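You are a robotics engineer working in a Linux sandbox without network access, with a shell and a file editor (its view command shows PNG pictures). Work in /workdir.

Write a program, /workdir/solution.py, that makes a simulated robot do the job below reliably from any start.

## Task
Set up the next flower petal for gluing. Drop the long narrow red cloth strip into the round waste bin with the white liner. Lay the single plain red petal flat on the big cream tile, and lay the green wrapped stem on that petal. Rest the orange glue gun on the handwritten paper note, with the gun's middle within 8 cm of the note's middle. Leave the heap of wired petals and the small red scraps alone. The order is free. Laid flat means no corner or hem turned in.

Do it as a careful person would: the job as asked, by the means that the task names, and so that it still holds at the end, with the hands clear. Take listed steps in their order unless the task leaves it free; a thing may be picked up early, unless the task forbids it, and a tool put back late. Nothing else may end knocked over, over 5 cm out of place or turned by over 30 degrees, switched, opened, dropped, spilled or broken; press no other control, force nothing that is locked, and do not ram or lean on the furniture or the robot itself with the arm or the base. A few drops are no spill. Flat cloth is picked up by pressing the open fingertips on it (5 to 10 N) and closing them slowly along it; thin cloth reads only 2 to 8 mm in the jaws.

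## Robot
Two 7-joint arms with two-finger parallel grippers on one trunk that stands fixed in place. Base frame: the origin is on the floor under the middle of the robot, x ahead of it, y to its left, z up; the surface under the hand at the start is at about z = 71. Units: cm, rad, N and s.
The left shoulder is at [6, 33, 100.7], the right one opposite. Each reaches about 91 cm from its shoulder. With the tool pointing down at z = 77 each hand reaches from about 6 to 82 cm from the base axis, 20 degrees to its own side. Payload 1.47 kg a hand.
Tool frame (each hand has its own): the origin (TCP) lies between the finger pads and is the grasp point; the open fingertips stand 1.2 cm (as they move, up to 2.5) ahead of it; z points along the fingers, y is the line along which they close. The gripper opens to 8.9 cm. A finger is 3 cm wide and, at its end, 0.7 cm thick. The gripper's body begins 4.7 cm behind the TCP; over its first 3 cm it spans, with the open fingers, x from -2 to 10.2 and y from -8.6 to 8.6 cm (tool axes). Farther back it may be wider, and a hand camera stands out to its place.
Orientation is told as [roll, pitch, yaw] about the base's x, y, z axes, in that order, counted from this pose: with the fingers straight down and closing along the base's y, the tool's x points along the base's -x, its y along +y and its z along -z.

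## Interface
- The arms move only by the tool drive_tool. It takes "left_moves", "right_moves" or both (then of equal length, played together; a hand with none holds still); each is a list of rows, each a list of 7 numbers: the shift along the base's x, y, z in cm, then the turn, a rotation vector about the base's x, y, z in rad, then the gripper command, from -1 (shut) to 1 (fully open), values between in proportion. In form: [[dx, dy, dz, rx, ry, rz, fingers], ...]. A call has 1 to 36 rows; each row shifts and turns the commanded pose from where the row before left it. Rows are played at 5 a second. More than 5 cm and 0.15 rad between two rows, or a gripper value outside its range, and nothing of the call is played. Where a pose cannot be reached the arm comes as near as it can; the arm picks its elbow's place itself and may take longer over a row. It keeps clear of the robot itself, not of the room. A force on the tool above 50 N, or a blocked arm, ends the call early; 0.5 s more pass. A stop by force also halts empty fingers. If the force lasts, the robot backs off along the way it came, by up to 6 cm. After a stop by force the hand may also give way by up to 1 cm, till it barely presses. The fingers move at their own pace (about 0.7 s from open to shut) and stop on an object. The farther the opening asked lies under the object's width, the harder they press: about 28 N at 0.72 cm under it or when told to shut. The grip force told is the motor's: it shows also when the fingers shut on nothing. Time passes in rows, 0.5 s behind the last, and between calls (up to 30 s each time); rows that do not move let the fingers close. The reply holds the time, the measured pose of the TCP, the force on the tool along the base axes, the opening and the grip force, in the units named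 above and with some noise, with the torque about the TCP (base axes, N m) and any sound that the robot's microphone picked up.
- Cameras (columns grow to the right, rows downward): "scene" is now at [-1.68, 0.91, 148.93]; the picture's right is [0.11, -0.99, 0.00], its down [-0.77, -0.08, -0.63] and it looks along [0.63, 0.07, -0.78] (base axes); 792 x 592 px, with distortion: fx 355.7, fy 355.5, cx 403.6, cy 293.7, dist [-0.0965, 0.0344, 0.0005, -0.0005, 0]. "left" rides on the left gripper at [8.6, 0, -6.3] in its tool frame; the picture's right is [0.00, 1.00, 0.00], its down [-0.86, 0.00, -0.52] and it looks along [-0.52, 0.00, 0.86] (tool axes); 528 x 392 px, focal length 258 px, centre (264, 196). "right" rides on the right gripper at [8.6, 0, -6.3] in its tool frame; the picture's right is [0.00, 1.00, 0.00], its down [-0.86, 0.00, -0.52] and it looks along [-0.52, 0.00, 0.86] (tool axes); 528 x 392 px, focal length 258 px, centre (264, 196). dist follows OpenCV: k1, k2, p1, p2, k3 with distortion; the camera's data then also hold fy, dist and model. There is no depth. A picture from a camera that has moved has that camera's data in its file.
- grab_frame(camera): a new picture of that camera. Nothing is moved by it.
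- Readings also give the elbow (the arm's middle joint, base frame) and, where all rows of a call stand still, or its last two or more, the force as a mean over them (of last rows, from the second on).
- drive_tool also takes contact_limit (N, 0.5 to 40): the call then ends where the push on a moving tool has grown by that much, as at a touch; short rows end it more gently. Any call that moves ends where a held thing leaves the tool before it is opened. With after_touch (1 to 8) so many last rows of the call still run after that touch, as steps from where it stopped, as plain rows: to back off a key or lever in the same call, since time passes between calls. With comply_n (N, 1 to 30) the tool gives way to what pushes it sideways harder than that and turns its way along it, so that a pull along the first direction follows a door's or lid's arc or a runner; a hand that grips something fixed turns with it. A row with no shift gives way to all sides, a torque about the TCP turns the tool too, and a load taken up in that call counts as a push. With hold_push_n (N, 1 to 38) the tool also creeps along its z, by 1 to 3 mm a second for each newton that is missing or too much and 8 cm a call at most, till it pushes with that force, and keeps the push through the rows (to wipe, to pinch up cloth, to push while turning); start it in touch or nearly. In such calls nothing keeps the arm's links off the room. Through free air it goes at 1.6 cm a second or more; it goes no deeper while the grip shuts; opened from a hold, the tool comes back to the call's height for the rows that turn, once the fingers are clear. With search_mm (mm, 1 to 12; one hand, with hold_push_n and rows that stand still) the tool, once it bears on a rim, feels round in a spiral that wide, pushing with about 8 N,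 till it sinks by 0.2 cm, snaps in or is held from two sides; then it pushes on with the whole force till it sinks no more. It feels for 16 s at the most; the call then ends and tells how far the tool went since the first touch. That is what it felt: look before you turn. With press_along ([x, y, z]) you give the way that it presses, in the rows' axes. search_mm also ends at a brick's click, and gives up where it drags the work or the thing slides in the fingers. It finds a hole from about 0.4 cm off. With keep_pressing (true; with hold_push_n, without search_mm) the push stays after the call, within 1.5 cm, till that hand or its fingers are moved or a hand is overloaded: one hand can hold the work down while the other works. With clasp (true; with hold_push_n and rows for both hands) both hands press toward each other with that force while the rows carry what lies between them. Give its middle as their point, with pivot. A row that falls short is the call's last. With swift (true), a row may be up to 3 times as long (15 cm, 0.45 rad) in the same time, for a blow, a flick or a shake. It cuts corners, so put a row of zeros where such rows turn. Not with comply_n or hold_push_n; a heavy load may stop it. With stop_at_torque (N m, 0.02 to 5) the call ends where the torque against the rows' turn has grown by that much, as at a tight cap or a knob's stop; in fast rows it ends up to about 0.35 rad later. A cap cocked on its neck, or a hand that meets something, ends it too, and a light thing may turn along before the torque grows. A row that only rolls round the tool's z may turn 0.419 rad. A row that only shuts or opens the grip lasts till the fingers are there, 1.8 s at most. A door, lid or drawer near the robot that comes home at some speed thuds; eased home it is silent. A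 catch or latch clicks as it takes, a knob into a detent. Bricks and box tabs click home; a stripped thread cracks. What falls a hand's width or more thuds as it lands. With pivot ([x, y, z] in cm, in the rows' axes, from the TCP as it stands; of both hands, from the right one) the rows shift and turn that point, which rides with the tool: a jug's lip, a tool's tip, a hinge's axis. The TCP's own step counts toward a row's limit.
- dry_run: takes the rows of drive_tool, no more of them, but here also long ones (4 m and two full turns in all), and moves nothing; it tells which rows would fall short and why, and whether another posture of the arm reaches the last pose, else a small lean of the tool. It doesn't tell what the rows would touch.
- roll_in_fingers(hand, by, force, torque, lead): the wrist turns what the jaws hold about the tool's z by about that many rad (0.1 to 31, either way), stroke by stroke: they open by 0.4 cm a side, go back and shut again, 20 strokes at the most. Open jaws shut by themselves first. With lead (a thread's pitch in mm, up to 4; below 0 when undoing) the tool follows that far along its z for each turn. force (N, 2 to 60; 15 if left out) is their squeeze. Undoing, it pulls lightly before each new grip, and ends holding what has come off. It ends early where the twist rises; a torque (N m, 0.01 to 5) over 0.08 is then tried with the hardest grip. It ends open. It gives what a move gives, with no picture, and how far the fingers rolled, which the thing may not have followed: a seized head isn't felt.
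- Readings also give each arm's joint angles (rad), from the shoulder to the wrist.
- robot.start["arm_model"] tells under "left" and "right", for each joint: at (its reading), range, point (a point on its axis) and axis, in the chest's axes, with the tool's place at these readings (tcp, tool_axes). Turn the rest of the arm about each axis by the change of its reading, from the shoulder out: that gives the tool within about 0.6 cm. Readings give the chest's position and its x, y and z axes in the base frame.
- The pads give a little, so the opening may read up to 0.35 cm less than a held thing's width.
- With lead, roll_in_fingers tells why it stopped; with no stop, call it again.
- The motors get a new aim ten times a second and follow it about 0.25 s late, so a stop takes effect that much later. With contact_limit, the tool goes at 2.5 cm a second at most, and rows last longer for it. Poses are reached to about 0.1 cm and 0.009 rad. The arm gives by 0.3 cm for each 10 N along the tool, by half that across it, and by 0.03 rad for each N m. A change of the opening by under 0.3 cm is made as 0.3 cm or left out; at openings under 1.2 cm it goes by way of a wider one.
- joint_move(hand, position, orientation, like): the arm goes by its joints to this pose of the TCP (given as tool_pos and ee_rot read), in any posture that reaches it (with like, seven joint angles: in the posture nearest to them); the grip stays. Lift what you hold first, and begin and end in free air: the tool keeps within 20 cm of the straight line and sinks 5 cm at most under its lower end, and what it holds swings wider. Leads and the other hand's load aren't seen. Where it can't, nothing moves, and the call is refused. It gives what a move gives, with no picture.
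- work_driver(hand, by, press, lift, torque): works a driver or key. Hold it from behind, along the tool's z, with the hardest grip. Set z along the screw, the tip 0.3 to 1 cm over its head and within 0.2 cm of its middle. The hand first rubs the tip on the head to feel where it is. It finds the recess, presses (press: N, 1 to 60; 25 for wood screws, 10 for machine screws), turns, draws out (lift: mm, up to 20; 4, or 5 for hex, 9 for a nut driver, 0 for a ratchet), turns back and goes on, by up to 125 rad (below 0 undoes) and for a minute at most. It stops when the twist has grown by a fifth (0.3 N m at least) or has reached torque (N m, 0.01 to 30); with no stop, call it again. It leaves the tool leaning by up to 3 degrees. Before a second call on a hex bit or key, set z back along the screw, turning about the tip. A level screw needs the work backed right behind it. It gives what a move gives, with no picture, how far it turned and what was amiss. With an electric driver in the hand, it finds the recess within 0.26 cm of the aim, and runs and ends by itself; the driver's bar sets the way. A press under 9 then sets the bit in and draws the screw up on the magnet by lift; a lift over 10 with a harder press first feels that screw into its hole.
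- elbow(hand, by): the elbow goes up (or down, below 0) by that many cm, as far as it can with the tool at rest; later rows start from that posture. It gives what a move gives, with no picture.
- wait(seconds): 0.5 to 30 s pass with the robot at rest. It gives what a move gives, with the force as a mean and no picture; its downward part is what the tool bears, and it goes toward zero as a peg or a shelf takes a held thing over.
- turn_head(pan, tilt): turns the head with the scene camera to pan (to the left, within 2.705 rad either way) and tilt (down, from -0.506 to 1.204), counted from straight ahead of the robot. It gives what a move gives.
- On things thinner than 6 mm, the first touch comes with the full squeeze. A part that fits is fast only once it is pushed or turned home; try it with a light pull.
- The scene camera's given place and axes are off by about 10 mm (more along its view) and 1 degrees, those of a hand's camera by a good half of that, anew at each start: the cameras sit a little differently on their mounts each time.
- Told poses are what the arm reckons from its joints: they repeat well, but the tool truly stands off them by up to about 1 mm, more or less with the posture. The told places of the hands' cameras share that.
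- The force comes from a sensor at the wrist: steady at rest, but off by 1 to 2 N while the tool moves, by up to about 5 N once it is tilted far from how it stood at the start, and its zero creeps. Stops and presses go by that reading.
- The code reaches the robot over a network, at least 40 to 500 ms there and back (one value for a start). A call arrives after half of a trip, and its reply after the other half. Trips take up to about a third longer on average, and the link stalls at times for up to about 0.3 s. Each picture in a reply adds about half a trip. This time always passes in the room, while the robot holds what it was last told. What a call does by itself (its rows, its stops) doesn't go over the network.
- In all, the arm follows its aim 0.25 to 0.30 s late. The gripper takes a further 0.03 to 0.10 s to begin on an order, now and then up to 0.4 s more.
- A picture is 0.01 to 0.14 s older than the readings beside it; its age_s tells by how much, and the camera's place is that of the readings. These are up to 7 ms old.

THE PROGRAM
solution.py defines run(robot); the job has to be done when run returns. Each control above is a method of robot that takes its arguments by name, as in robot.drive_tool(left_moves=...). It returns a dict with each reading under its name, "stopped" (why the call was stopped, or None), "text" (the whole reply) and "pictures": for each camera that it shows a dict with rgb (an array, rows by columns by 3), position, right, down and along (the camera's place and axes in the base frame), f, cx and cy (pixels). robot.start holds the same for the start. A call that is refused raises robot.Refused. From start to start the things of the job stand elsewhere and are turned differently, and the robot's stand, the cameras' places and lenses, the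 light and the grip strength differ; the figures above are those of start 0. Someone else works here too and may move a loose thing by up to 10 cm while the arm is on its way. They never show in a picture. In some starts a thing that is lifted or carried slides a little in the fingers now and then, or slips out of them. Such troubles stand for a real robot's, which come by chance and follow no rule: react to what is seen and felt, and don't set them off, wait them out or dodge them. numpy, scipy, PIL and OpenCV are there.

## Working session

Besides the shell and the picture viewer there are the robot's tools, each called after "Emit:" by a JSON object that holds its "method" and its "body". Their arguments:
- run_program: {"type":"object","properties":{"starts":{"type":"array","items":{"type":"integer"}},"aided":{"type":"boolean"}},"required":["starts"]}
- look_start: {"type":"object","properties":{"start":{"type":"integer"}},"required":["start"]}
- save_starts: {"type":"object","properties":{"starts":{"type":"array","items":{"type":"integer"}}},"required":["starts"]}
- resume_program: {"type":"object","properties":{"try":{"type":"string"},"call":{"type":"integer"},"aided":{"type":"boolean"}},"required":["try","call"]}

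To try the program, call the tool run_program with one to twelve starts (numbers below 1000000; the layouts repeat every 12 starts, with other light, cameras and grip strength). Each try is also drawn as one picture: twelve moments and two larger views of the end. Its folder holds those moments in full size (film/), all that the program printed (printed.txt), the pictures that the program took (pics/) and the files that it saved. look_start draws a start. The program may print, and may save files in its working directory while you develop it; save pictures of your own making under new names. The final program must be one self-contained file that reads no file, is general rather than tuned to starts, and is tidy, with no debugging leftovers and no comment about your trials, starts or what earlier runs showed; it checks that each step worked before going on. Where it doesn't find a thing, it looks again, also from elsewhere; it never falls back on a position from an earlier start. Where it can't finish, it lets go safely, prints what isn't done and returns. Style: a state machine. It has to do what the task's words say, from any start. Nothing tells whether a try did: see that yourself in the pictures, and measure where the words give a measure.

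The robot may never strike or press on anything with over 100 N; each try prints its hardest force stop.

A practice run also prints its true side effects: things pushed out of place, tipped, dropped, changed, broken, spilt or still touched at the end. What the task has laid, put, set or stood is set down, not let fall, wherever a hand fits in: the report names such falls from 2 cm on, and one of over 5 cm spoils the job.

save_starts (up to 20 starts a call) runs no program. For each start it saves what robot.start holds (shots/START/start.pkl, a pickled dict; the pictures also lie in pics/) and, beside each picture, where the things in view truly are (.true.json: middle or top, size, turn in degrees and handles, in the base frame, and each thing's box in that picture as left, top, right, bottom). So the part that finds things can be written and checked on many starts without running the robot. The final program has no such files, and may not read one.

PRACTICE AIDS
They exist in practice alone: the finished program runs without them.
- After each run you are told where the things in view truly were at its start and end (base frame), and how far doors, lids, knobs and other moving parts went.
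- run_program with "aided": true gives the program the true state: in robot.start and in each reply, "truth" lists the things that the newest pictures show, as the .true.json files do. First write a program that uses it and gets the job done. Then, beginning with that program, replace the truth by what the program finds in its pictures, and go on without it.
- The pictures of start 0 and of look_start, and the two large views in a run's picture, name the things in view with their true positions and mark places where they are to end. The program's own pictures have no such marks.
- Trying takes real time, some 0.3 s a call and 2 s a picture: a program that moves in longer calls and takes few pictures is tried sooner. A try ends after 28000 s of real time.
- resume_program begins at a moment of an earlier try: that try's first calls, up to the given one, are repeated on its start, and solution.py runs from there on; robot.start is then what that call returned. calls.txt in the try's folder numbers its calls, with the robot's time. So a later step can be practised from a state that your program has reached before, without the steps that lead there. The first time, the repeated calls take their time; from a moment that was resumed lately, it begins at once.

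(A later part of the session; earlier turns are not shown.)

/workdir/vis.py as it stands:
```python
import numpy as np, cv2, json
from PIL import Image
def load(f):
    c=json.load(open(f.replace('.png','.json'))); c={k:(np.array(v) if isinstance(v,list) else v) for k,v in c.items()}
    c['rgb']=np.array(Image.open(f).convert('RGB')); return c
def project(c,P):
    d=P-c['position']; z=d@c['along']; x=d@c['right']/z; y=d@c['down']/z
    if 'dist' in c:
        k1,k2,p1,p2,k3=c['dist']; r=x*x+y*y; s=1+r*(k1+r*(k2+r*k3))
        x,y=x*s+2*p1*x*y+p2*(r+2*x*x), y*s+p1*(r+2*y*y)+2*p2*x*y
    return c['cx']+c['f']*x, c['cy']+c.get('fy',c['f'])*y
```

View /workdir/tmp/m.png

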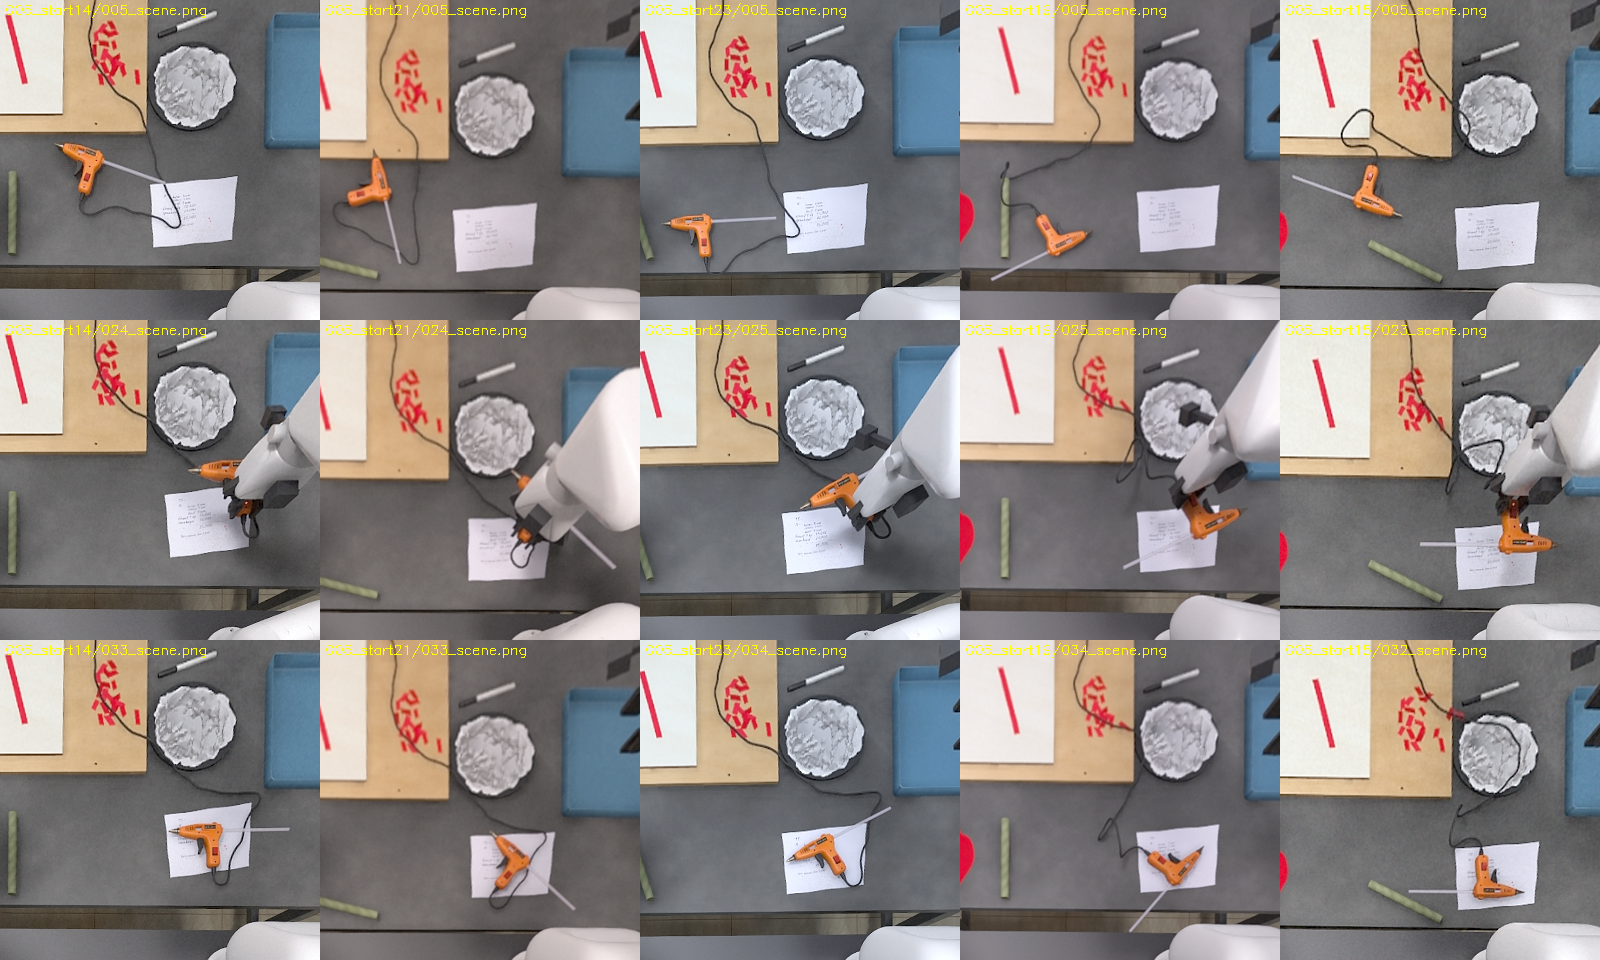

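```bash
cd /workdir
python3 - <<'E'
from vis import *
import glob
def ortho(c,m,h,z,S):
    x,y=np.meshgrid(np.arange(-h,h,1/S)+m[0],np.arange(-h,h,1/S)+m[1])
    u,v=project(c,np.dstack([x,y,z+0*x])); return cv2.remap(c['rgb'],u.astype('f4'),v.astype('f4'),cv2.INTER_LINEAR).astype(float)
acc=[]
for d in sorted(glob.glob('runs/00[45]_start*')):
    s=int(d.split('start')[1])%12
    T={t['name']:t for t in json.load(open(f'shots/{s}/pics/000_scene.true.json'))['things']}
    f=sorted(glob.glob(d+'/pics/*left.png'))[-2]; c=load(f); m=T['plain petal']['centre']
    im=ortho(c,m,12,71.2,20); R,G,B=im.transpose(2,0,1)
    k=((R-G)/(R+5)>.5).astype('u1'); M=cv2.moments(k); cx,cy=M['m10']/M['m00'],M['m01']/M['m00']
    print(d,'area',M['m00']/400,'off',round(cx/20-12,2),round(cy/20-12,2),'rgb',np.median(im[k>0],0),'table',np.median(im[(k==0)&(R>0)],0))
    acc.append(cv2.warpAffine(k.astype('f4'),np.array([[1,0,240-cx],[0,1,240-cy]]),(480,480)))
k=(np.mean(acc,0)>.5).astype('u1'); c=max(cv2.findContours(k,0,1)[0],key=len)
p=cv2.approxPolyDP(c,3.5,True)[:,0]/20-12
print(len(p),[tuple(map(float,np.round(q,1))) for q in p])
E
```

```text
runs/004_start1 area 202.5075 off -1.09 -0.49 rgb [254.  35.  48.] table [122. 111. 105.]
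runs/004_start2 area 75.9175 off -3.02 3.41 rgb [232.  10.  33.] table [104. 100. 103.]
runs/004_start3 area 219.0625 off -0.24 0.86 rgb [239.  35.  47.] table [103. 100.  96.]
runs/004_start7 area 209.505 off 0.05 -0.18 rgb [254.  32.  50.] table [115. 113. 115.]
runs/004_start8 area 206.31 off -0.35 0.92 rgb [236.  18.  43.] table [ 96. 102. 110.]
runs/004_start9 area 204.125 off 0.22 -0.6 rgb [240.  26.  41.] table [94. 89. 86.]
runs/005_start14 area 219.0475 off -0.18 -0.64 rgb [235.  28.  40.] table [109. 100.  97.]
runs/005_start15 area 220.8 off -0.41 0.4 rgb [254.  45.  62.] table [126. 122. 126.]
runs/005_start19 area 221.1175 off -0.91 0.38 rgb [218.  27.  41.] table [97. 91. 94.]
runs/005_start21 area 222.11 off -0.16 0.23 rgb [250.   9.  32.] table [107. 100.  98.]
runs/005_start23 area 214.2475 off -0.02 0.33 rgb [254.  27.  47.] table [112. 106. 109.]
25 [(0.3, -8.2), (-1.2, -7.8), (-2.8, -7.2), (-8.8, -3.2), (-9.0, 0.9), (-7.4, 3.4), (-4.3, 6.3), (-1.2, 7.9), (1.7, 8.4), (2.8, 8.1), (4.2, 6.8), (5.2, 6.6), (6.1, 5.4), (7.0, 5.1), (7.6, 4.5), (8.1, 3.3), (7.9, 1.1), (8.1, 0.0), (7.3, -1.6), (7.9, -3.6), (7.4, -4.2), (6.3, -4.8), (5.5, -6.6), (4.7, -7.3), (3.4, -7.8)]
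```

```bash
cd /workdir; mkdir -p src; cat > src/a_head.py <<'E'
"""Set up the next flower petal for gluing.

A state machine surveys the bench with the head camera, picks the first step that is
not done, aims with a hand camera, does the step, checks it and surveys again.
The order is strip, glue gun, petal, stem. Units are cm, rad and N, in the base frame.
"""
from collections import Counter, namedtuple

import cv2
import numpy as np
from scipy import ndimage, optimize
from scipy.spatial.transform import Rotation

# The bench and the robot.
TABLE_Z = 71.0
TILE_Z = 72.7
BIN_RIM_Z = 72.2
TILE_SIDE = 38.0
BIN_RADIUS = 10.6
LINER_RADIUS = 8.8
PLATFORM_X = 16.0                   # front edge of the plate that the arms stand on
SHOULDER = np.array([6.0, 33.0])    # the left one; the right one is opposite
REACH = 70.0                        # from a shoulder, with the fingers straight down
FULL_OPENING = 8.88

# The things, each in its own axes about its middle.
STEM_LENGTH = 19.5
STEM_WIDTH = 2.1
PETAL_OUTLINE = [
    (0.3, -8.2), (-2.8, -7.2), (-8.8, -3.2), (-9.0, 0.9), (-7.4, 3.4), (-4.3, 6.3), (-1.2, 7.9),
    (1.7, 8.4), (2.8, 8.1), (4.2, 6.8), (7.6, 4.5), (8.1, 3.3), (8.1, 0.0), (7.3, -1.6),
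    (7.9, -3.6), (6.3, -4.8), (5.5, -6.6), (3.4, -7.8)]
GUN_OUTLINE = [                     # the orange shell; x runs along the barrel to the nozzle
    (-5.8, 4.0), (-5.3, 4.45), (-3.3, 4.45), (-2.75, 4.0), (-2.7, -0.8), (-2.1, -2.2),
    (0.5, -2.7), (3.7, -3.6), (3.7, -5.1), (0.5, -5.7), (-6.2, -5.7), (-6.2, -3.1),
    (-5.45, -1.7)]
GUN_THICKNESS = 2.6


# ---------------------------------------------------------------- geometry

def heading(angle):
    return np.array([np.cos(angle), np.sin(angle)])


def bearing(vector):
    return float(np.arctan2(vector[1], vector[0]))


def turned(points, angle):
    cos, sin = np.cos(angle), np.sin(angle)
    return np.asarray(points, float) @ np.array([[cos, sin], [-sin, cos]])


def wrapped(angle, period=2 * np.pi):
    return (angle + period / 2) % period - period / 2


def distance(a, b):
    return np.linalg.norm(np.subtract(a, b), axis=-1)


def rectangle(length, width):
    return np.array([(-1, -1), (1, -1), (1, 1), (-1, 1)]) * (length / 2, width / 2)


class Place(namedtuple("Place", "xy turn match seen", defaults=(1.0, 1.0))):
    """Where a thing lies, how well it matched there and how much of it was in view."""

    def to_base(self, points):
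        return self.xy + turned(points, self.turn)

    def to_own(self, points):
        return turned(np.subtract(points, self.xy), -self.turn)


E
cat > src/b_see.py <<'E'
# ---------------------------------------------------------------- seeing

def project(picture, points):
    """Columns and rows at which a picture shows points; those behind it fall outside."""
    offset = points - picture["position"]
    depth = np.maximum(offset @ picture["along"], 0.1)
    x = np.clip(offset @ picture["right"] / depth, -4, 4)
    y = np.clip(offset @ picture["down"] / depth, -4, 4)
    if picture.get("dist") is not None:
        k1, k2, p1, p2, k3 = picture["dist"]
        r2 = x * x + y * y
        radial = 1 + r2 * (k1 + r2 * (k2 + r2 * k3))
        x, y = (x * radial + 2 * p1 * x * y + p2 * (r2 + 2 * x * x),
                y * radial + p1 * (r2 + 2 * y * y) + 2 * p2 * x * y)
    return picture["cx"] + picture["f"] * x, picture["cy"] + picture.get("fy", picture["f"]) * y


def white_balanced(rgb):
    """The picture smoothed a little, and with its greyish parts made truly grey."""
    image = cv2.GaussianBlur(np.asarray(rgb, np.float32), (0, 0), 0.6)
    sample = image[::3, ::3].reshape(-1, 3)
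    top = sample.max(axis=1)
    greyish = sample[(top > 40) & (top < 245) & (sample.min(axis=1) > 0.75 * top)]
    if len(greyish) > 200:
        image /= np.median(greyish / greyish.mean(axis=1, keepdims=True), axis=0)
    return image


class TopView:
    """A picture redrawn as a map of the plane at height z, with masks for the colours."""

    def __init__(self, picture, low, high, z, scale, visible=None):
        self.low, self.scale = np.array(low, float), scale
        x, y = np.meshgrid(*(np.arange(a, b, 1 / scale) for a, b in zip(low, high)))
        self.grid = np.dstack([x, y])
        maps = [m.astype(np.float32) for m in project(picture, np.dstack([x, y, z + 0 * x]))]
        if visible is None:
            visible = np.ones(picture["rgb"].shape[:2], np.float32)
        self.seen = cv2.remap(visible, *maps, cv2.INTER_LINEAR) > 0.99
        self.rgb = cv2.remap(white_balanced(picture["rgb"]), *maps, cv2.INTER_LINEAR)
        r, g, b = np.moveaxis(self.rgb + 4, 2, 0)
        least, most = self.rgb.min(axis=2) + 4, self.rgb.max(axis=2) + 4
        white = np.percentile(least[self.seen], 98) if self.seen.any() else 255
        self.red = self.seen & (g < 0.52 * r) & (g - b < 0.1 * r) & (r > 60)
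        self.orange = self.seen & (g < 0.67 * r) & (g - b > 0.13 * r) & (b < 0.42 * r) & (r > 90)
        self.green = self.seen & (g > 0.97 * r) & (g < 1.35 * r) & (b < 0.85 * g) & (g > 35)
        self.coloured = self.seen & (least < 0.76 * most)
        self.pale = self.seen & ~self.coloured & (least > 0.6 * white)

    def disc(self, radius):
        size = 2 * int(round(radius * self.scale)) + 1
        return cv2.getStructuringElement(cv2.MORPH_ELLIPSE, (size, size))

    def morph(self, mask, operation, radius):
        return cv2.morphologyEx(mask.astype(np.uint8), operation, self.disc(radius)) > 0

    def sample(self, layer, points):
        """The values of a layer of this map at points of the base frame."""
        pixels = (np.asarray(points) - self.low) * self.scale
        return ndimage.map_coordinates(np.asarray(layer, np.float32),
                                       [pixels[..., 1], pixels[..., 0]], order=1)

    def depth_in(self, mask):
        """How far each point lies inside a mask."""
        return cv2.distanceTransform(mask.astype(np.uint8), cv2.DIST_L2, 5) / self.scale

    def cord(self):
        """Thin lines that are darker than what lies on both sides of them."""
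        grey = cv2.GaussianBlur(self.rgb.mean(axis=2), (0, 0), 0.12 * self.scale)
        beside = cv2.morphologyEx(grey, cv2.MORPH_CLOSE, self.disc(0.8))
        return self.seen & (grey < 0.8 * beside - 3)

    def bare_table(self):
        taken = self.morph(self.coloured | self.pale, cv2.MORPH_OPEN, 0.2) | self.cord()
        return self.seen & ~taken


class Shape:
    """An outline that is sought as a band of one colour with other colours around it."""

    SEARCH_SCALE = 4

    def __init__(self, outline, band, period, step):
        self.outline = np.array(outline, float)
        self.turns = np.arange(0, period - 1e-6, step)
        self.radius = int(np.ceil(distance(self.outline, 0).max() + band))
        axis = np.arange(-self.radius, self.radius, 0.25) + 0.125
        points = np.dstack(np.meshgrid(axis, axis)).reshape(-1, 2)
        contour = self.outline.astype(np.float32)
        depth = np.array([cv2.pointPolygonTest(contour, tuple(p), True) for p in points])
        near = np.abs(depth) < band
        inside = depth[near] > 0
        self.body = points[depth > 0]
        self.points = points[near]
        self.weights = np.where(inside, 0.5 / inside.sum(), -0.5 / (~inside).sum())

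    def kernel(self, turn):
        half = self.radius * self.SEARCH_SCALE
        pixels = np.round(turned(self.points, turn) * self.SEARCH_SCALE).astype(int) + half
        kernel = np.zeros((2 * half + 1, 2 * half + 1), np.float32)
        np.add.at(kernel, (pixels[:, 1], pixels[:, 0]), self.weights)
        return kernel

    def search(self, view, evidence):
        stride = view.scale // self.SEARCH_SCALE
        coarse = evidence[::stride, ::stride]
        best = None
        for turn in self.turns:
            scores = cv2.filter2D(coarse, -1, self.kernel(turn), borderType=cv2.BORDER_CONSTANT)
            _, score, _, pixel = cv2.minMaxLoc(scores)
            if best is None or score > best[0]:
                best = score, Place(view.low + np.array(pixel) / self.SEARCH_SCALE, turn)
        return best[1]

    def fit(self, view, mask, unknown=False, start=None):
        """The best place for the outline on a mask; unknown parts count neither way."""
        known = view.seen & ~np.asarray(unknown)
        evidence = cv2.GaussianBlur(np.float32(known * (2.0 * mask - 1)), (0, 0), 0.2 * view.scale)
        start = start or self.search(view, evidence)

        def misfit(pose):
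            return -self.weights @ view.sample(evidence, pose[:2] + turned(self.points, pose[2]))

        first = np.array([*start.xy, start.turn])
        simplex = first + np.vstack([np.zeros(3), np.diag([0.4, 0.4, 0.04])])
        pose = optimize.minimize(misfit, first, method="Nelder-Mead",
                                 options={"initial_simplex": simplex, "xatol": 0.003}).x
        points = pose[:2] + turned(self.points, pose[2])
        shares = np.abs(self.weights)
        sharp = self.weights @ view.sample(known * (2.0 * mask - 1), points)
        match = sharp / max(shares @ view.sample(known, points), 0.3)
        return Place(pose[:2], wrapped(pose[2]), match, shares @ view.sample(view.seen, points))


GUN = Shape(GUN_OUTLINE, 1.2, 2 * np.pi, 0.12)
PETAL = Shape(PETAL_OUTLINE, 1.2, 2 * np.pi, 0.15)
STEM = Shape(rectangle(STEM_LENGTH, STEM_WIDTH), 1.0, np.pi, 0.07)
NOTE = Shape(rectangle(20.0, 15.3), 1.8, np.pi, 0.1)
TILE = Shape(rectangle(TILE_SIDE, TILE_SIDE), 2.0, np.pi / 2, 0.08)
LINER = Shape([LINER_RADIUS * heading(a) for a in np.arange(24) * np.pi / 12], 2.0, 0.1, 0.1)


def if_good(place, least_match):
    return place if place.match >= least_match else None


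def find_gun(view):
    return if_good(GUN.fit(view, view.orange), 0.5)


def find_stem(view):
    return if_good(STEM.fit(view, view.green, unknown=view.cord() & ~view.green), 0.5)


def find_tile(view):
    return if_good(TILE.fit(view, view.pale), 0.45)


def find_bin(view):
    return if_good(LINER.fit(view, view.pale), 0.4)


def find_note(view, others):
    """The paper note; others holds (middle, radius) of pale things that are not it."""
    paper = view.morph(view.morph(view.pale, cv2.MORPH_CLOSE, 0.3), cv2.MORPH_OPEN, 0.7)
    for middle, radius in others:
        paper &= distance(view.grid, middle) > radius
    covered = view.morph(view.orange, cv2.MORPH_DILATE, 0.6)
    return if_good(NOTE.fit(view, paper, unknown=covered), 0.45)


Patch = namedtuple("Patch", "mask points area length width")


def red_patches(view, mask):
    """The patches of red cloth in a mask; scraps that lie close together count as one."""
    labels, count = ndimage.label(view.morph(mask, cv2.MORPH_DILATE, 0.9))
    patches = []
    for label in range(1, count + 1):
        own = mask & (labels == label)
        area = own.sum() / view.scale ** 2
        if area > 8:
            points = view.grid[own]
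            length = max(cv2.minAreaRect(points.astype(np.float32))[1])
            width = 2 * view.depth_in(view.morph(own, cv2.MORPH_CLOSE, 0.4)).max()
            patches.append(Patch(own, points, area, length, width))
    return patches


def find_petal(view, heap=None):
    """The plain petal, flat or not: a broad red patch that is too small for the heap."""
    best = None
    stem = view.morph(view.green, cv2.MORPH_DILATE, 0.4)
    bridged = view.red | (stem & view.morph(view.red, cv2.MORPH_CLOSE, 2.0))
    for patch in red_patches(view, bridged):
        middle = patch.points.mean(axis=0)
        if heap is not None and distance(middle, heap) < 10:
            continue
        if 50 < patch.area < 290 and patch.width > 5:
            place = PETAL.fit(view, patch.mask, unknown=stem)
            if best is None or place.match > best.match:
                best = place
    return best and if_good(best, 0.3)


def find_strip(view):
    """The strip, straight or bent: its middle, its direction there and its centre line."""
    for patch in red_patches(view, view.red):
        if 12 < patch.area < 42 and patch.length > 7.5 and patch.width < 3.6:
            return patch
    return None


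E
cat src/a_head.py src/b_see.py > per.py; cat > t_per.py <<'E'
import glob,json,time,sys
from per import *
from vis import load
from PIL import Image
np.set_printoptions(precision=1,suppress=True)
def truth(s):
    T={}
    for c in ['scene','left','right']:
        for t in json.load(open(f'shots/{s%12}/pics/000_{c}.true.json'))['things']: T.setdefault(t['name'],t)
    return T
def err(p,t,per=360):
    if p is None: return '     NONE      '
    e=p.xy-np.array(t.get('centre',t.get('top')))[:2]
    a=(np.degrees(p.turn)-t.get('yaw',0)+per/2)%per-per/2
    return f'{e[0]:4.1f},{e[1]:4.1f},{a:3.0f} {p.match:.2f}'
fs=[(int(d.split('start')[1]),sorted(glob.glob(d+'/pics/*scene.png'))[1]) for d in sorted(glob.glob('runs/00[45]_start*'))]
fs+=[(s,f'shots/{s}/pics/000_scene.png') for s in (0,4,5,6,10,11,12,13,16,17,18)]
print('gun | stem | tile | bin | note | petal | strip')
for s,f in fs:
    t0=time.time(); T=truth(s); v=TopView(load(f),(14,-62),(108,62),72,4)
    tile=find_tile(v); bn=find_bin(v); st=find_strip(v)
    note=find_note(v,[(p.xy,r) for p,r in ((tile,26),(bn,10)) if p])
    print(f'{s:2d}','|'.join([err(find_gun(v),T['hot glue gun']),err(find_stem(v),T['wrapped flower stem'],180),err(tile,T['work tile'],90),err(bn,T['waste bin'],1),err(note,T['handwritten note'],180),err(find_petal(v),T['plain petal'])]),st and (round(st.area),round(st.length),round(st.width,1)),round(time.time()-t0,1))
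E
python3 t_per.py
```

```text
gun | stem | tile | bin | note | petal | strip
 1 -1.6,-0.0,  2 0.76|-2.2, 0.4,  0 0.63|-2.0,-0.3,  1 0.58|-2.6, 0.6,  0 0.56|-2.5, 0.2,-83 0.86|-3.0, 0.6, -0 0.77 (36, 14, np.float32(2.5)) 3.6
 2 -0.6, 1.7,  0 0.80|-0.6, 1.6,  0 0.83| 0.2, 1.0, -1 0.54|-31.7, 0.2, -0 0.42|-3.1,77.7, 73 0.46|51.6,21.4,-171 0.45 (23, 17, np.float32(1.5)) 4.2
 3  0.1,-0.1,  1 0.72|-0.5,-0.4,  0 0.72| 2.3,-1.1, -0 0.50| 0.4,-2.4,  0 0.47|-0.7,-0.5,-85 0.87|-1.0, 0.1,  0 0.77 (23, 17, np.float32(1.5)) 4.2
 7  1.0,-1.8, -0 0.75| 0.9,-1.7, -1 0.80| 1.2,-3.4, -1 0.50|-30.3,-0.7,  0 0.45|     NONE      | 0.7,-1.6, -0 0.80 (23, 17, np.float32(1.5)) 4.1
 8  1.2, 1.2,  0 0.74| 0.6, 1.5, -0 0.76| 2.3, 0.4, -1 0.49|-29.7,-0.5,  0 0.50|     NONE      | 1.1, 2.5, -3 0.56 (24, 18, np.float32(1.5)) 4.1
 9 -1.3, 1.2,  2 0.80|-1.1, 0.8,  1 0.78|-2.8, 0.8,  0 0.66|-31.5, 0.4, -0 0.41|57.0,85.1, 43 0.62|     NONE       (34, 14, np.float32(2.5)) 3.4
14  2.1,-2.7, -0 0.71| 2.4,-2.1, -0 0.75| 1.6,-3.6, -0 0.49|-29.1,-5.8,  0 0.46|31.0,-3.7,-47 0.48| 0.7,-2.4,  0 0.82 (25, 18, np.float32(1.5)) 3.8
15  1.1, 1.0,  1 0.74| 0.6, 1.0, -1 0.75| 0.8,-0.4, -1 0.49|-30.2,-1.3, -0 0.46|     NONE      | 0.5, 1.3, -1 0.77 (23, 17, np.float32(1.5)) 3.9
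19  0.2,-0.1,  0 0.83| 0.1,-0.4, -0 0.89|-0.2,-1.1, -0 0.56|-1.2, 0.6,  0 0.52|-0.9, 0.7,-87 0.79|-0.4,-0.5, -1 0.90 (39, 14, np.float32(2.5)) 4.2
21  0.7, 1.4,  1 0.69| 0.2, 2.1, -0 0.75| 0.1, 0.4, -0 0.50|-30.6,-0.7, -0 0.45|     NONE      |-0.3, 1.6,  0 0.74 (35, 14, np.float32(2.6)) 4.7
23 -0.5,-1.3,  2 0.81|-1.0,-1.3,  0 0.85|-1.1,-1.6,  0 0.59|-30.8,-3.7, -0 0.47|     NONE      |-2.0,-1.9,  0 0.93 (23, 17, np.float32(1.5)) 4.1
 0  0.0, 0.4,  0 0.83| 0.2, 0.2, -1 0.67|-0.4,-0.9,  0 0.53|-1.1, 0.7,  0 0.66|-0.9, 1.2,-87 0.80|-0.4,-0.2, -1 0.91 (36, 14, np.float32(2.6)) 4.8
 4  1.0, 0.6,  2 0.76| 1.2, 1.9,  0 0.76| 1.3,-0.2, -1 0.50|-30.6, 3.1, -0 0.46|     NONE      | 0.3, 1.5, -1 0.63 (23, 18, np.float32(1.5)) 4.0
 5  1.5, 0.3,  1 0.81| 2.2, 1.2, -0 0.66| 1.8,-0.4, -0 0.48| 0.7, 0.3,  0 0.40| 1.0, 1.0,-84 0.65| 1.0, 0.8, -1 0.72 (41, 15, np.float32(2.7)) 4.2
 6  0.7,-0.5,  1 0.71| 0.8, 0.5,  1 0.75| 0.2,-0.7,  1 0.50|-30.6, 0.6,  0 0.48|     NONE      |-1.0, 0.1,  0 0.78 (24, 17, np.float32(1.5)) 4.2
10  0.5,-0.4,  3 0.81| 0.1, 0.1,  1 0.73|-0.8,-0.7,  1 0.52|-29.8,-2.7, -0 0.45|     NONE      |-1.0,-0.6, -0 0.88 (21, 17, np.float32(1.5)) 3.9
11  0.3,-0.5,  2 0.85|-0.0,-0.5,  0 0.79| 1.3,-1.1, -0 0.47|-1.2,-0.3,  0 0.45|-0.4, 0.3,-83 0.61|-1.0,-0.9,  0 0.88 (33, 14, np.float32(2.7)) 4.1
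12  2.0, 1.3, -0 0.79| 2.1, 1.5, -0 0.63| 2.0, 0.2, -1 0.47| 0.7, 1.3, -0 0.63| 1.0, 2.1,-86 0.82| 1.7, 1.1, -0 0.81 (41, 15, np.float32(2.6)) 4.6
13  0.7, 0.8,  2 0.80| 0.0, 0.9,  1 0.72|-0.5, 0.6,  1 0.50|-30.1,-1.5,  0 0.46|-12.3,-22.0,-77 0.60|-0.8, 0.9,  0 0.83 (23, 17, np.float32(1.5)) 4.1
16  1.3,-0.1,  4 0.74| 1.2, 1.3,  1 0.75| 0.7,-0.3,  1 0.53| 1.3,-2.2,  0 0.46| 0.3, 0.1,-85 0.65|-0.0, 0.9, -0 0.73 (24, 17, np.float32(1.5)) 4.7
17  1.0, 0.6,  2 0.84| 0.9, 0.9, -0 0.61| 0.3,-0.1, -0 0.48| 0.6,-0.1,  0 0.43| 0.4, 1.2,-87 0.64|-0.0, 0.5, -0 0.82 (32, 9, np.float32(3.2)) 5.4
18 -0.6, 0.7,  2 0.81|-0.9, 0.4,  1 0.79|-2.3,-0.2,  0 0.73|-2.4, 1.1, -0 0.54|-1.2, 1.3,-86 0.76|-2.0,-0.4, -0 0.93 (26, 12, np.float32(2.1)) 4.7
```

```bash
cd /workdir && ls && cat src/a_head.py
```

```text
e1.py
e2.py
e3.py
e4.py
explib.py
kin.py
mont.py
mont2.py
ortho_runs.py
per.py
pics
runs
shots
solution.py
src
start0
t_per.py
tmp
tools_sum.py
vis.py
"""Set up the next flower petal for gluing.

A state machine surveys the bench with the head camera, picks the first step that is
not done, aims with a hand camera, does the step, checks it and surveys again.
The order is strip, glue gun, petal, stem. Units are cm, rad and N, in the base frame.
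"""
from collections import Counter, namedtuple

import cv2
import numpy as np
from scipy import ndimage, optimize
from scipy.spatial.transform import Rotation

# The bench and the robot.
TABLE_Z = 71.0
TILE_Z = 72.7
BIN_RIM_Z = 72.2
TILE_SIDE = 38.0
BIN_RADIUS = 10.6
LINER_RADIUS = 8.8
PLATFORM_X = 16.0                   # front edge of the plate that the arms stand on
SHOULDER = np.array([6.0, 33.0])    # the left one; the right one is opposite
REACH = 70.0                        # from a shoulder, with the fingers straight down
FULL_OPENING = 8.88

# The things, each in its own axes about its middle.
STEM_LENGTH = 19.5
STEM_WIDTH = 2.1
PETAL_OUTLINE = [
    (0.3, -8.2), (-2.8, -7.2), (-8.8, -3.2), (-9.0, 0.9), (-7.4, 3.4), (-4.3, 6.3), (-1.2, 7.9),
    (1.7, 8.4), (2.8, 8.1), (4.2, 6.8), (7.6, 4.5), (8.1, 3.3), (8.1, 0.0), (7.3, -1.6),
    (7.9, -3.6), (6.3, -4.8), (5.5, -6.6), (3.4, -7.8)]
GUN_OUTLINE = [                     # the orange shell; x runs along the barrel to the nozzle
    (-5.8, 4.0), (-5.3, 4.45), (-3.3, 4.45), (-2.75, 4.0), (-2.7, -0.8), (-2.1, -2.2),
    (0.5, -2.7), (3.7, -3.6), (3.7, -5.1), (0.5, -5.7), (-6.2, -5.7), (-6.2, -3.1),
    (-5.45, -1.7)]
GUN_THICKNESS = 2.6


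# ---------------------------------------------------------------- geometry

def heading(angle):
    return np.array([np.cos(angle), np.sin(angle)])


def bearing(vector):
    return float(np.arctan2(vector[1], vector[0]))


def turned(points, angle):
    cos, sin = np.cos(angle), np.sin(angle)
    return np.asarray(points, float) @ np.array([[cos, sin], [-sin, cos]])


def wrapped(angle, period=2 * np.pi):
    return (angle + period / 2) % period - period / 2


def distance(a, b):
    return np.linalg.norm(np.subtract(a, b), axis=-1)


def rectangle(length, width):
    return np.array([(-1, -1), (1, -1), (1, 1), (-1, 1)]) * (length / 2, width / 2)


class Place(namedtuple("Place", "xy turn match seen", defaults=(1.0, 1.0))):
    """Where a thing lies, how well it matched there and how much of it was in view."""

    def to_base(self, points):
        return self.xy + turned(points, self.turn)

    def to_own(self, points):
        return turned(np.subtract(points, self.xy), -self.turn)
```

```bash
cd /workdir && cat src/b_see.py && cat t_per.py
```

```text
# ---------------------------------------------------------------- seeing

def project(picture, points):
    """Columns and rows at which a picture shows points; those behind it fall outside."""
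    offset = points - picture["position"]
    depth = np.maximum(offset @ picture["along"], 0.1)
    x = np.clip(offset @ picture["right"] / depth, -4, 4)
    y = np.clip(offset @ picture["down"] / depth, -4, 4)
    if picture.get("dist") is not None:
        k1, k2, p1, p2, k3 = picture["dist"]
        r2 = x * x + y * y
        radial = 1 + r2 * (k1 + r2 * (k2 + r2 * k3))
        x, y = (x * radial + 2 * p1 * x * y + p2 * (r2 + 2 * x * x),
                y * radial + p1 * (r2 + 2 * y * y) + 2 * p2 * x * y)
    return picture["cx"] + picture["f"] * x, picture["cy"] + picture.get("fy", picture["f"]) * y


def white_balanced(rgb):
    """The picture smoothed a little, and with its greyish parts made truly grey."""
    image = cv2.GaussianBlur(np.asarray(rgb, np.float32), (0, 0), 0.6)
    sample = image[::3, ::3].reshape(-1, 3)
    top = sample.max(axis=1)
    greyish = sample[(top > 40) & (top < 245) & (sample.min(axis=1) > 0.75 * top)]
    if len(greyish) > 200:
        image /= np.median(greyish / greyish.mean(axis=1, keepdims=True), axis=0)
    return image


class TopView:
    """A picture redrawn as a map of the plane at height z, with masks for the colours."""

    def __init__(self, picture, low, high, z, scale, visible=None):
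        self.low, self.scale = np.array(low, float), scale
        x, y = np.meshgrid(*(np.arange(a, b, 1 / scale) for a, b in zip(low, high)))
        self.grid = np.dstack([x, y])
        maps = [m.astype(np.float32) for m in project(picture, np.dstack([x, y, z + 0 * x]))]
        if visible is None:
            visible = np.ones(picture["rgb"].shape[:2], np.float32)
        self.seen = cv2.remap(visible, *maps, cv2.INTER_LINEAR) > 0.99
        self.rgb = cv2.remap(white_balanced(picture["rgb"]), *maps, cv2.INTER_LINEAR)
        r, g, b = np.moveaxis(self.rgb + 4, 2, 0)
        least, most = self.rgb.min(axis=2) + 4, self.rgb.max(axis=2) + 4
        white = np.percentile(least[self.seen], 98) if self.seen.any() else 255
        self.red = self.seen & (g < 0.52 * r) & (g - b < 0.1 * r) & (r > 60)
        self.orange = self.seen & (g < 0.67 * r) & (g - b > 0.13 * r) & (b < 0.42 * r) & (r > 90)
        self.green = self.seen & (g > 0.97 * r) & (g < 1.35 * r) & (b < 0.85 * g) & (g > 35)
        self.coloured = self.seen & (least < 0.76 * most)
        self.pale = self.seen & ~self.coloured & (least > 0.6 * white)

    def disc(self, radius):
        size = 2 * int(round(radius * self.scale)) + 1
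        return cv2.getStructuringElement(cv2.MORPH_ELLIPSE, (size, size))

    def morph(self, mask, operation, radius):
        return cv2.morphologyEx(mask.astype(np.uint8), operation, self.disc(radius)) > 0

    def sample(self, layer, points):
        """The values of a layer of this map at points of the base frame."""
        pixels = (np.asarray(points) - self.low) * self.scale
        return ndimage.map_coordinates(np.asarray(layer, np.float32),
                                       [pixels[..., 1], pixels[..., 0]], order=1)

    def depth_in(self, mask):
        """How far each point lies inside a mask."""
        return cv2.distanceTransform(mask.astype(np.uint8), cv2.DIST_L2, 5) / self.scale

    def cord(self):
        """Thin lines that are darker than what lies on both sides of them."""
        grey = cv2.GaussianBlur(self.rgb.mean(axis=2), (0, 0), 0.12 * self.scale)
        beside = cv2.morphologyEx(grey, cv2.MORPH_CLOSE, self.disc(0.8))
        return self.seen & (grey < 0.8 * beside - 3)

    def bare_table(self):
        taken = self.morph(self.coloured | self.pale, cv2.MORPH_OPEN, 0.2) | self.cord()
        return self.seen & ~taken


class Shape:
    """An outline that is sought as a band of one colour with other colours around it."""

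    SEARCH_SCALE = 4

    def __init__(self, outline, band, period, step):
        self.outline = np.array(outline, float)
        self.turns = np.arange(0, period - 1e-6, step)
        self.radius = int(np.ceil(distance(self.outline, 0).max() + band))
        axis = np.arange(-self.radius, self.radius, 0.25) + 0.125
        points = np.dstack(np.meshgrid(axis, axis)).reshape(-1, 2)
        contour = self.outline.astype(np.float32)
        depth = np.array([cv2.pointPolygonTest(contour, tuple(p), True) for p in points])
        near = np.abs(depth) < band
        inside = depth[near] > 0
        self.body = points[depth > 0]
        self.points = points[near]
        self.weights = np.where(inside, 0.5 / inside.sum(), -0.5 / (~inside).sum())

    def kernel(self, turn):
        half = self.radius * self.SEARCH_SCALE
        pixels = np.round(turned(self.points, turn) * self.SEARCH_SCALE).astype(int) + half
        kernel = np.zeros((2 * half + 1, 2 * half + 1), np.float32)
        np.add.at(kernel, (pixels[:, 1], pixels[:, 0]), self.weights)
        return kernel

    def search(self, view, evidence):
        stride = view.scale // self.SEARCH_SCALE
        coarse = evidence[::stride, ::stride]
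        best = None
        for turn in self.turns:
            scores = cv2.filter2D(coarse, -1, self.kernel(turn), borderType=cv2.BORDER_CONSTANT)
            _, score, _, pixel = cv2.minMaxLoc(scores)
            if best is None or score > best[0]:
                best = score, Place(view.low + np.array(pixel) / self.SEARCH_SCALE, turn)
        return best[1]

    def fit(self, view, mask, unknown=False, start=None):
        """The best place for the outline on a mask; unknown parts count neither way."""
        known = view.seen & ~np.asarray(unknown)
        evidence = cv2.GaussianBlur(np.float32(known * (2.0 * mask - 1)), (0, 0), 0.2 * view.scale)
        start = start or self.search(view, evidence)

        def misfit(pose):
            return -self.weights @ view.sample(evidence, pose[:2] + turned(self.points, pose[2]))

        first = np.array([*start.xy, start.turn])
        simplex = first + np.vstack([np.zeros(3), np.diag([0.4, 0.4, 0.04])])
        pose = optimize.minimize(misfit, first, method="Nelder-Mead",
                                 options={"initial_simplex": simplex, "xatol": 0.003}).x
        points = pose[:2] + turned(self.points, pose[2])
        shares = np.abs(self.weights)
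        sharp = self.weights @ view.sample(known * (2.0 * mask - 1), points)
        match = sharp / max(shares @ view.sample(known, points), 0.3)
        return Place(pose[:2], wrapped(pose[2]), match, shares @ view.sample(view.seen, points))


GUN = Shape(GUN_OUTLINE, 1.2, 2 * np.pi, 0.12)
PETAL = Shape(PETAL_OUTLINE, 1.2, 2 * np.pi, 0.15)
STEM = Shape(rectangle(STEM_LENGTH, STEM_WIDTH), 1.0, np.pi, 0.07)
NOTE = Shape(rectangle(20.0, 15.3), 1.8, np.pi, 0.1)
TILE = Shape(rectangle(TILE_SIDE, TILE_SIDE), 2.0, np.pi / 2, 0.08)
LINER = Shape([LINER_RADIUS * heading(a) for a in np.arange(24) * np.pi / 12], 2.0, 0.1, 0.1)


def if_good(place, least_match):
    return place if place.match >= least_match else None


def find_gun(view):
    return if_good(GUN.fit(view, view.orange), 0.5)


def find_stem(view):
    return if_good(STEM.fit(view, view.green, unknown=view.cord() & ~view.green), 0.5)


def find_tile(view):
    return if_good(TILE.fit(view, view.pale), 0.45)


def find_bin(view):
    return if_good(LINER.fit(view, view.pale), 0.4)


def find_note(view, others):
    """The paper note; others holds (middle, radius) of pale things that are not it."""
    paper = view.morph(view.morph(view.pale, cv2.MORPH_CLOSE, 0.3), cv2.MORPH_OPEN, 0.7)
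    for middle, radius in others:
        paper &= distance(view.grid, middle) > radius
    covered = view.morph(view.orange, cv2.MORPH_DILATE, 0.6)
    return if_good(NOTE.fit(view, paper, unknown=covered), 0.45)


Patch = namedtuple("Patch", "mask points area length width")


def red_patches(view, mask):
    """The patches of red cloth in a mask; scraps that lie close together count as one."""
    labels, count = ndimage.label(view.morph(mask, cv2.MORPH_DILATE, 0.9))
    patches = []
    for label in range(1, count + 1):
        own = mask & (labels == label)
        area = own.sum() / view.scale ** 2
        if area > 8:
            points = view.grid[own]
            length = max(cv2.minAreaRect(points.astype(np.float32))[1])
            width = 2 * view.depth_in(view.morph(own, cv2.MORPH_CLOSE, 0.4)).max()
            patches.append(Patch(own, points, area, length, width))
    return patches


def find_petal(view, heap=None):
    """The plain petal, flat or not: a broad red patch that is too small for the heap."""
    best = None
    stem = view.morph(view.green, cv2.MORPH_DILATE, 0.4)
    bridged = view.red | (stem & view.morph(view.red, cv2.MORPH_CLOSE, 2.0))
    for patch in red_patches(view, bridged):
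        middle = patch.points.mean(axis=0)
        if heap is not None and distance(middle, heap) < 10:
            continue
        if 50 < patch.area < 290 and patch.width > 5:
            place = PETAL.fit(view, patch.mask, unknown=stem)
            if best is None or place.match > best.match:
                best = place
    return best and if_good(best, 0.3)


def find_strip(view):
    """The strip, straight or bent: its middle, its direction there and its centre line."""
    for patch in red_patches(view, view.red):
        if 12 < patch.area < 42 and patch.length > 7.5 and patch.width < 3.6:
            return patch
    return None


import glob,json,time,sys
from per import *
from vis import load
from PIL import Image
np.set_printoptions(precision=1,suppress=True)
def truth(s):
    T={}
    for c in ['scene','left','right']:
        for t in json.load(open(f'shots/{s%12}/pics/000_{c}.true.json'))['things']: T.setdefault(t['name'],t)
    return T
def err(p,t,per=360):
    if p is None: return '     NONE      '
    e=p.xy-np.array(t.get('centre',t.get('top')))[:2]
    a=(np.degrees(p.turn)-t.get('yaw',0)+per/2)%per-per/2
    return f'{e[0]:4.1f},{e[1]:4.1f},{a:3.0f} {p.match:.2f}'
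fs=[(int(d.split('start')[1]),sorted(glob.glob(d+'/pics/*scene.png'))[1]) for d in sorted(glob.glob('runs/00[45]_start*'))]
fs+=[(s,f'shots/{s}/pics/000_scene.png') for s in (0,4,5,6,10,11,12,13,16,17,18)]
print('gun | stem | tile | bin | note | petal | strip')
for s,f in fs:
    t0=time.time(); T=truth(s); v=TopView(load(f),(14,-62),(108,62),72,4)
    tile=find_tile(v); bn=find_bin(v); st=find_strip(v)
    note=find_note(v,[(p.xy,r) for p,r in ((tile,26),(bn,10)) if p])
    print(f'{s:2d}','|'.join([err(find_gun(v),T['hot glue gun']),err(find_stem(v),T['wrapped flower stem'],180),err(tile,T['work tile'],90),err(bn,T['waste bin'],1),err(note,T['handwritten note'],180),err(find_petal(v),T['plain petal'])]),st and (round(st.area),round(st.length),round(st.width,1)),round(time.time()-t0,1))
```

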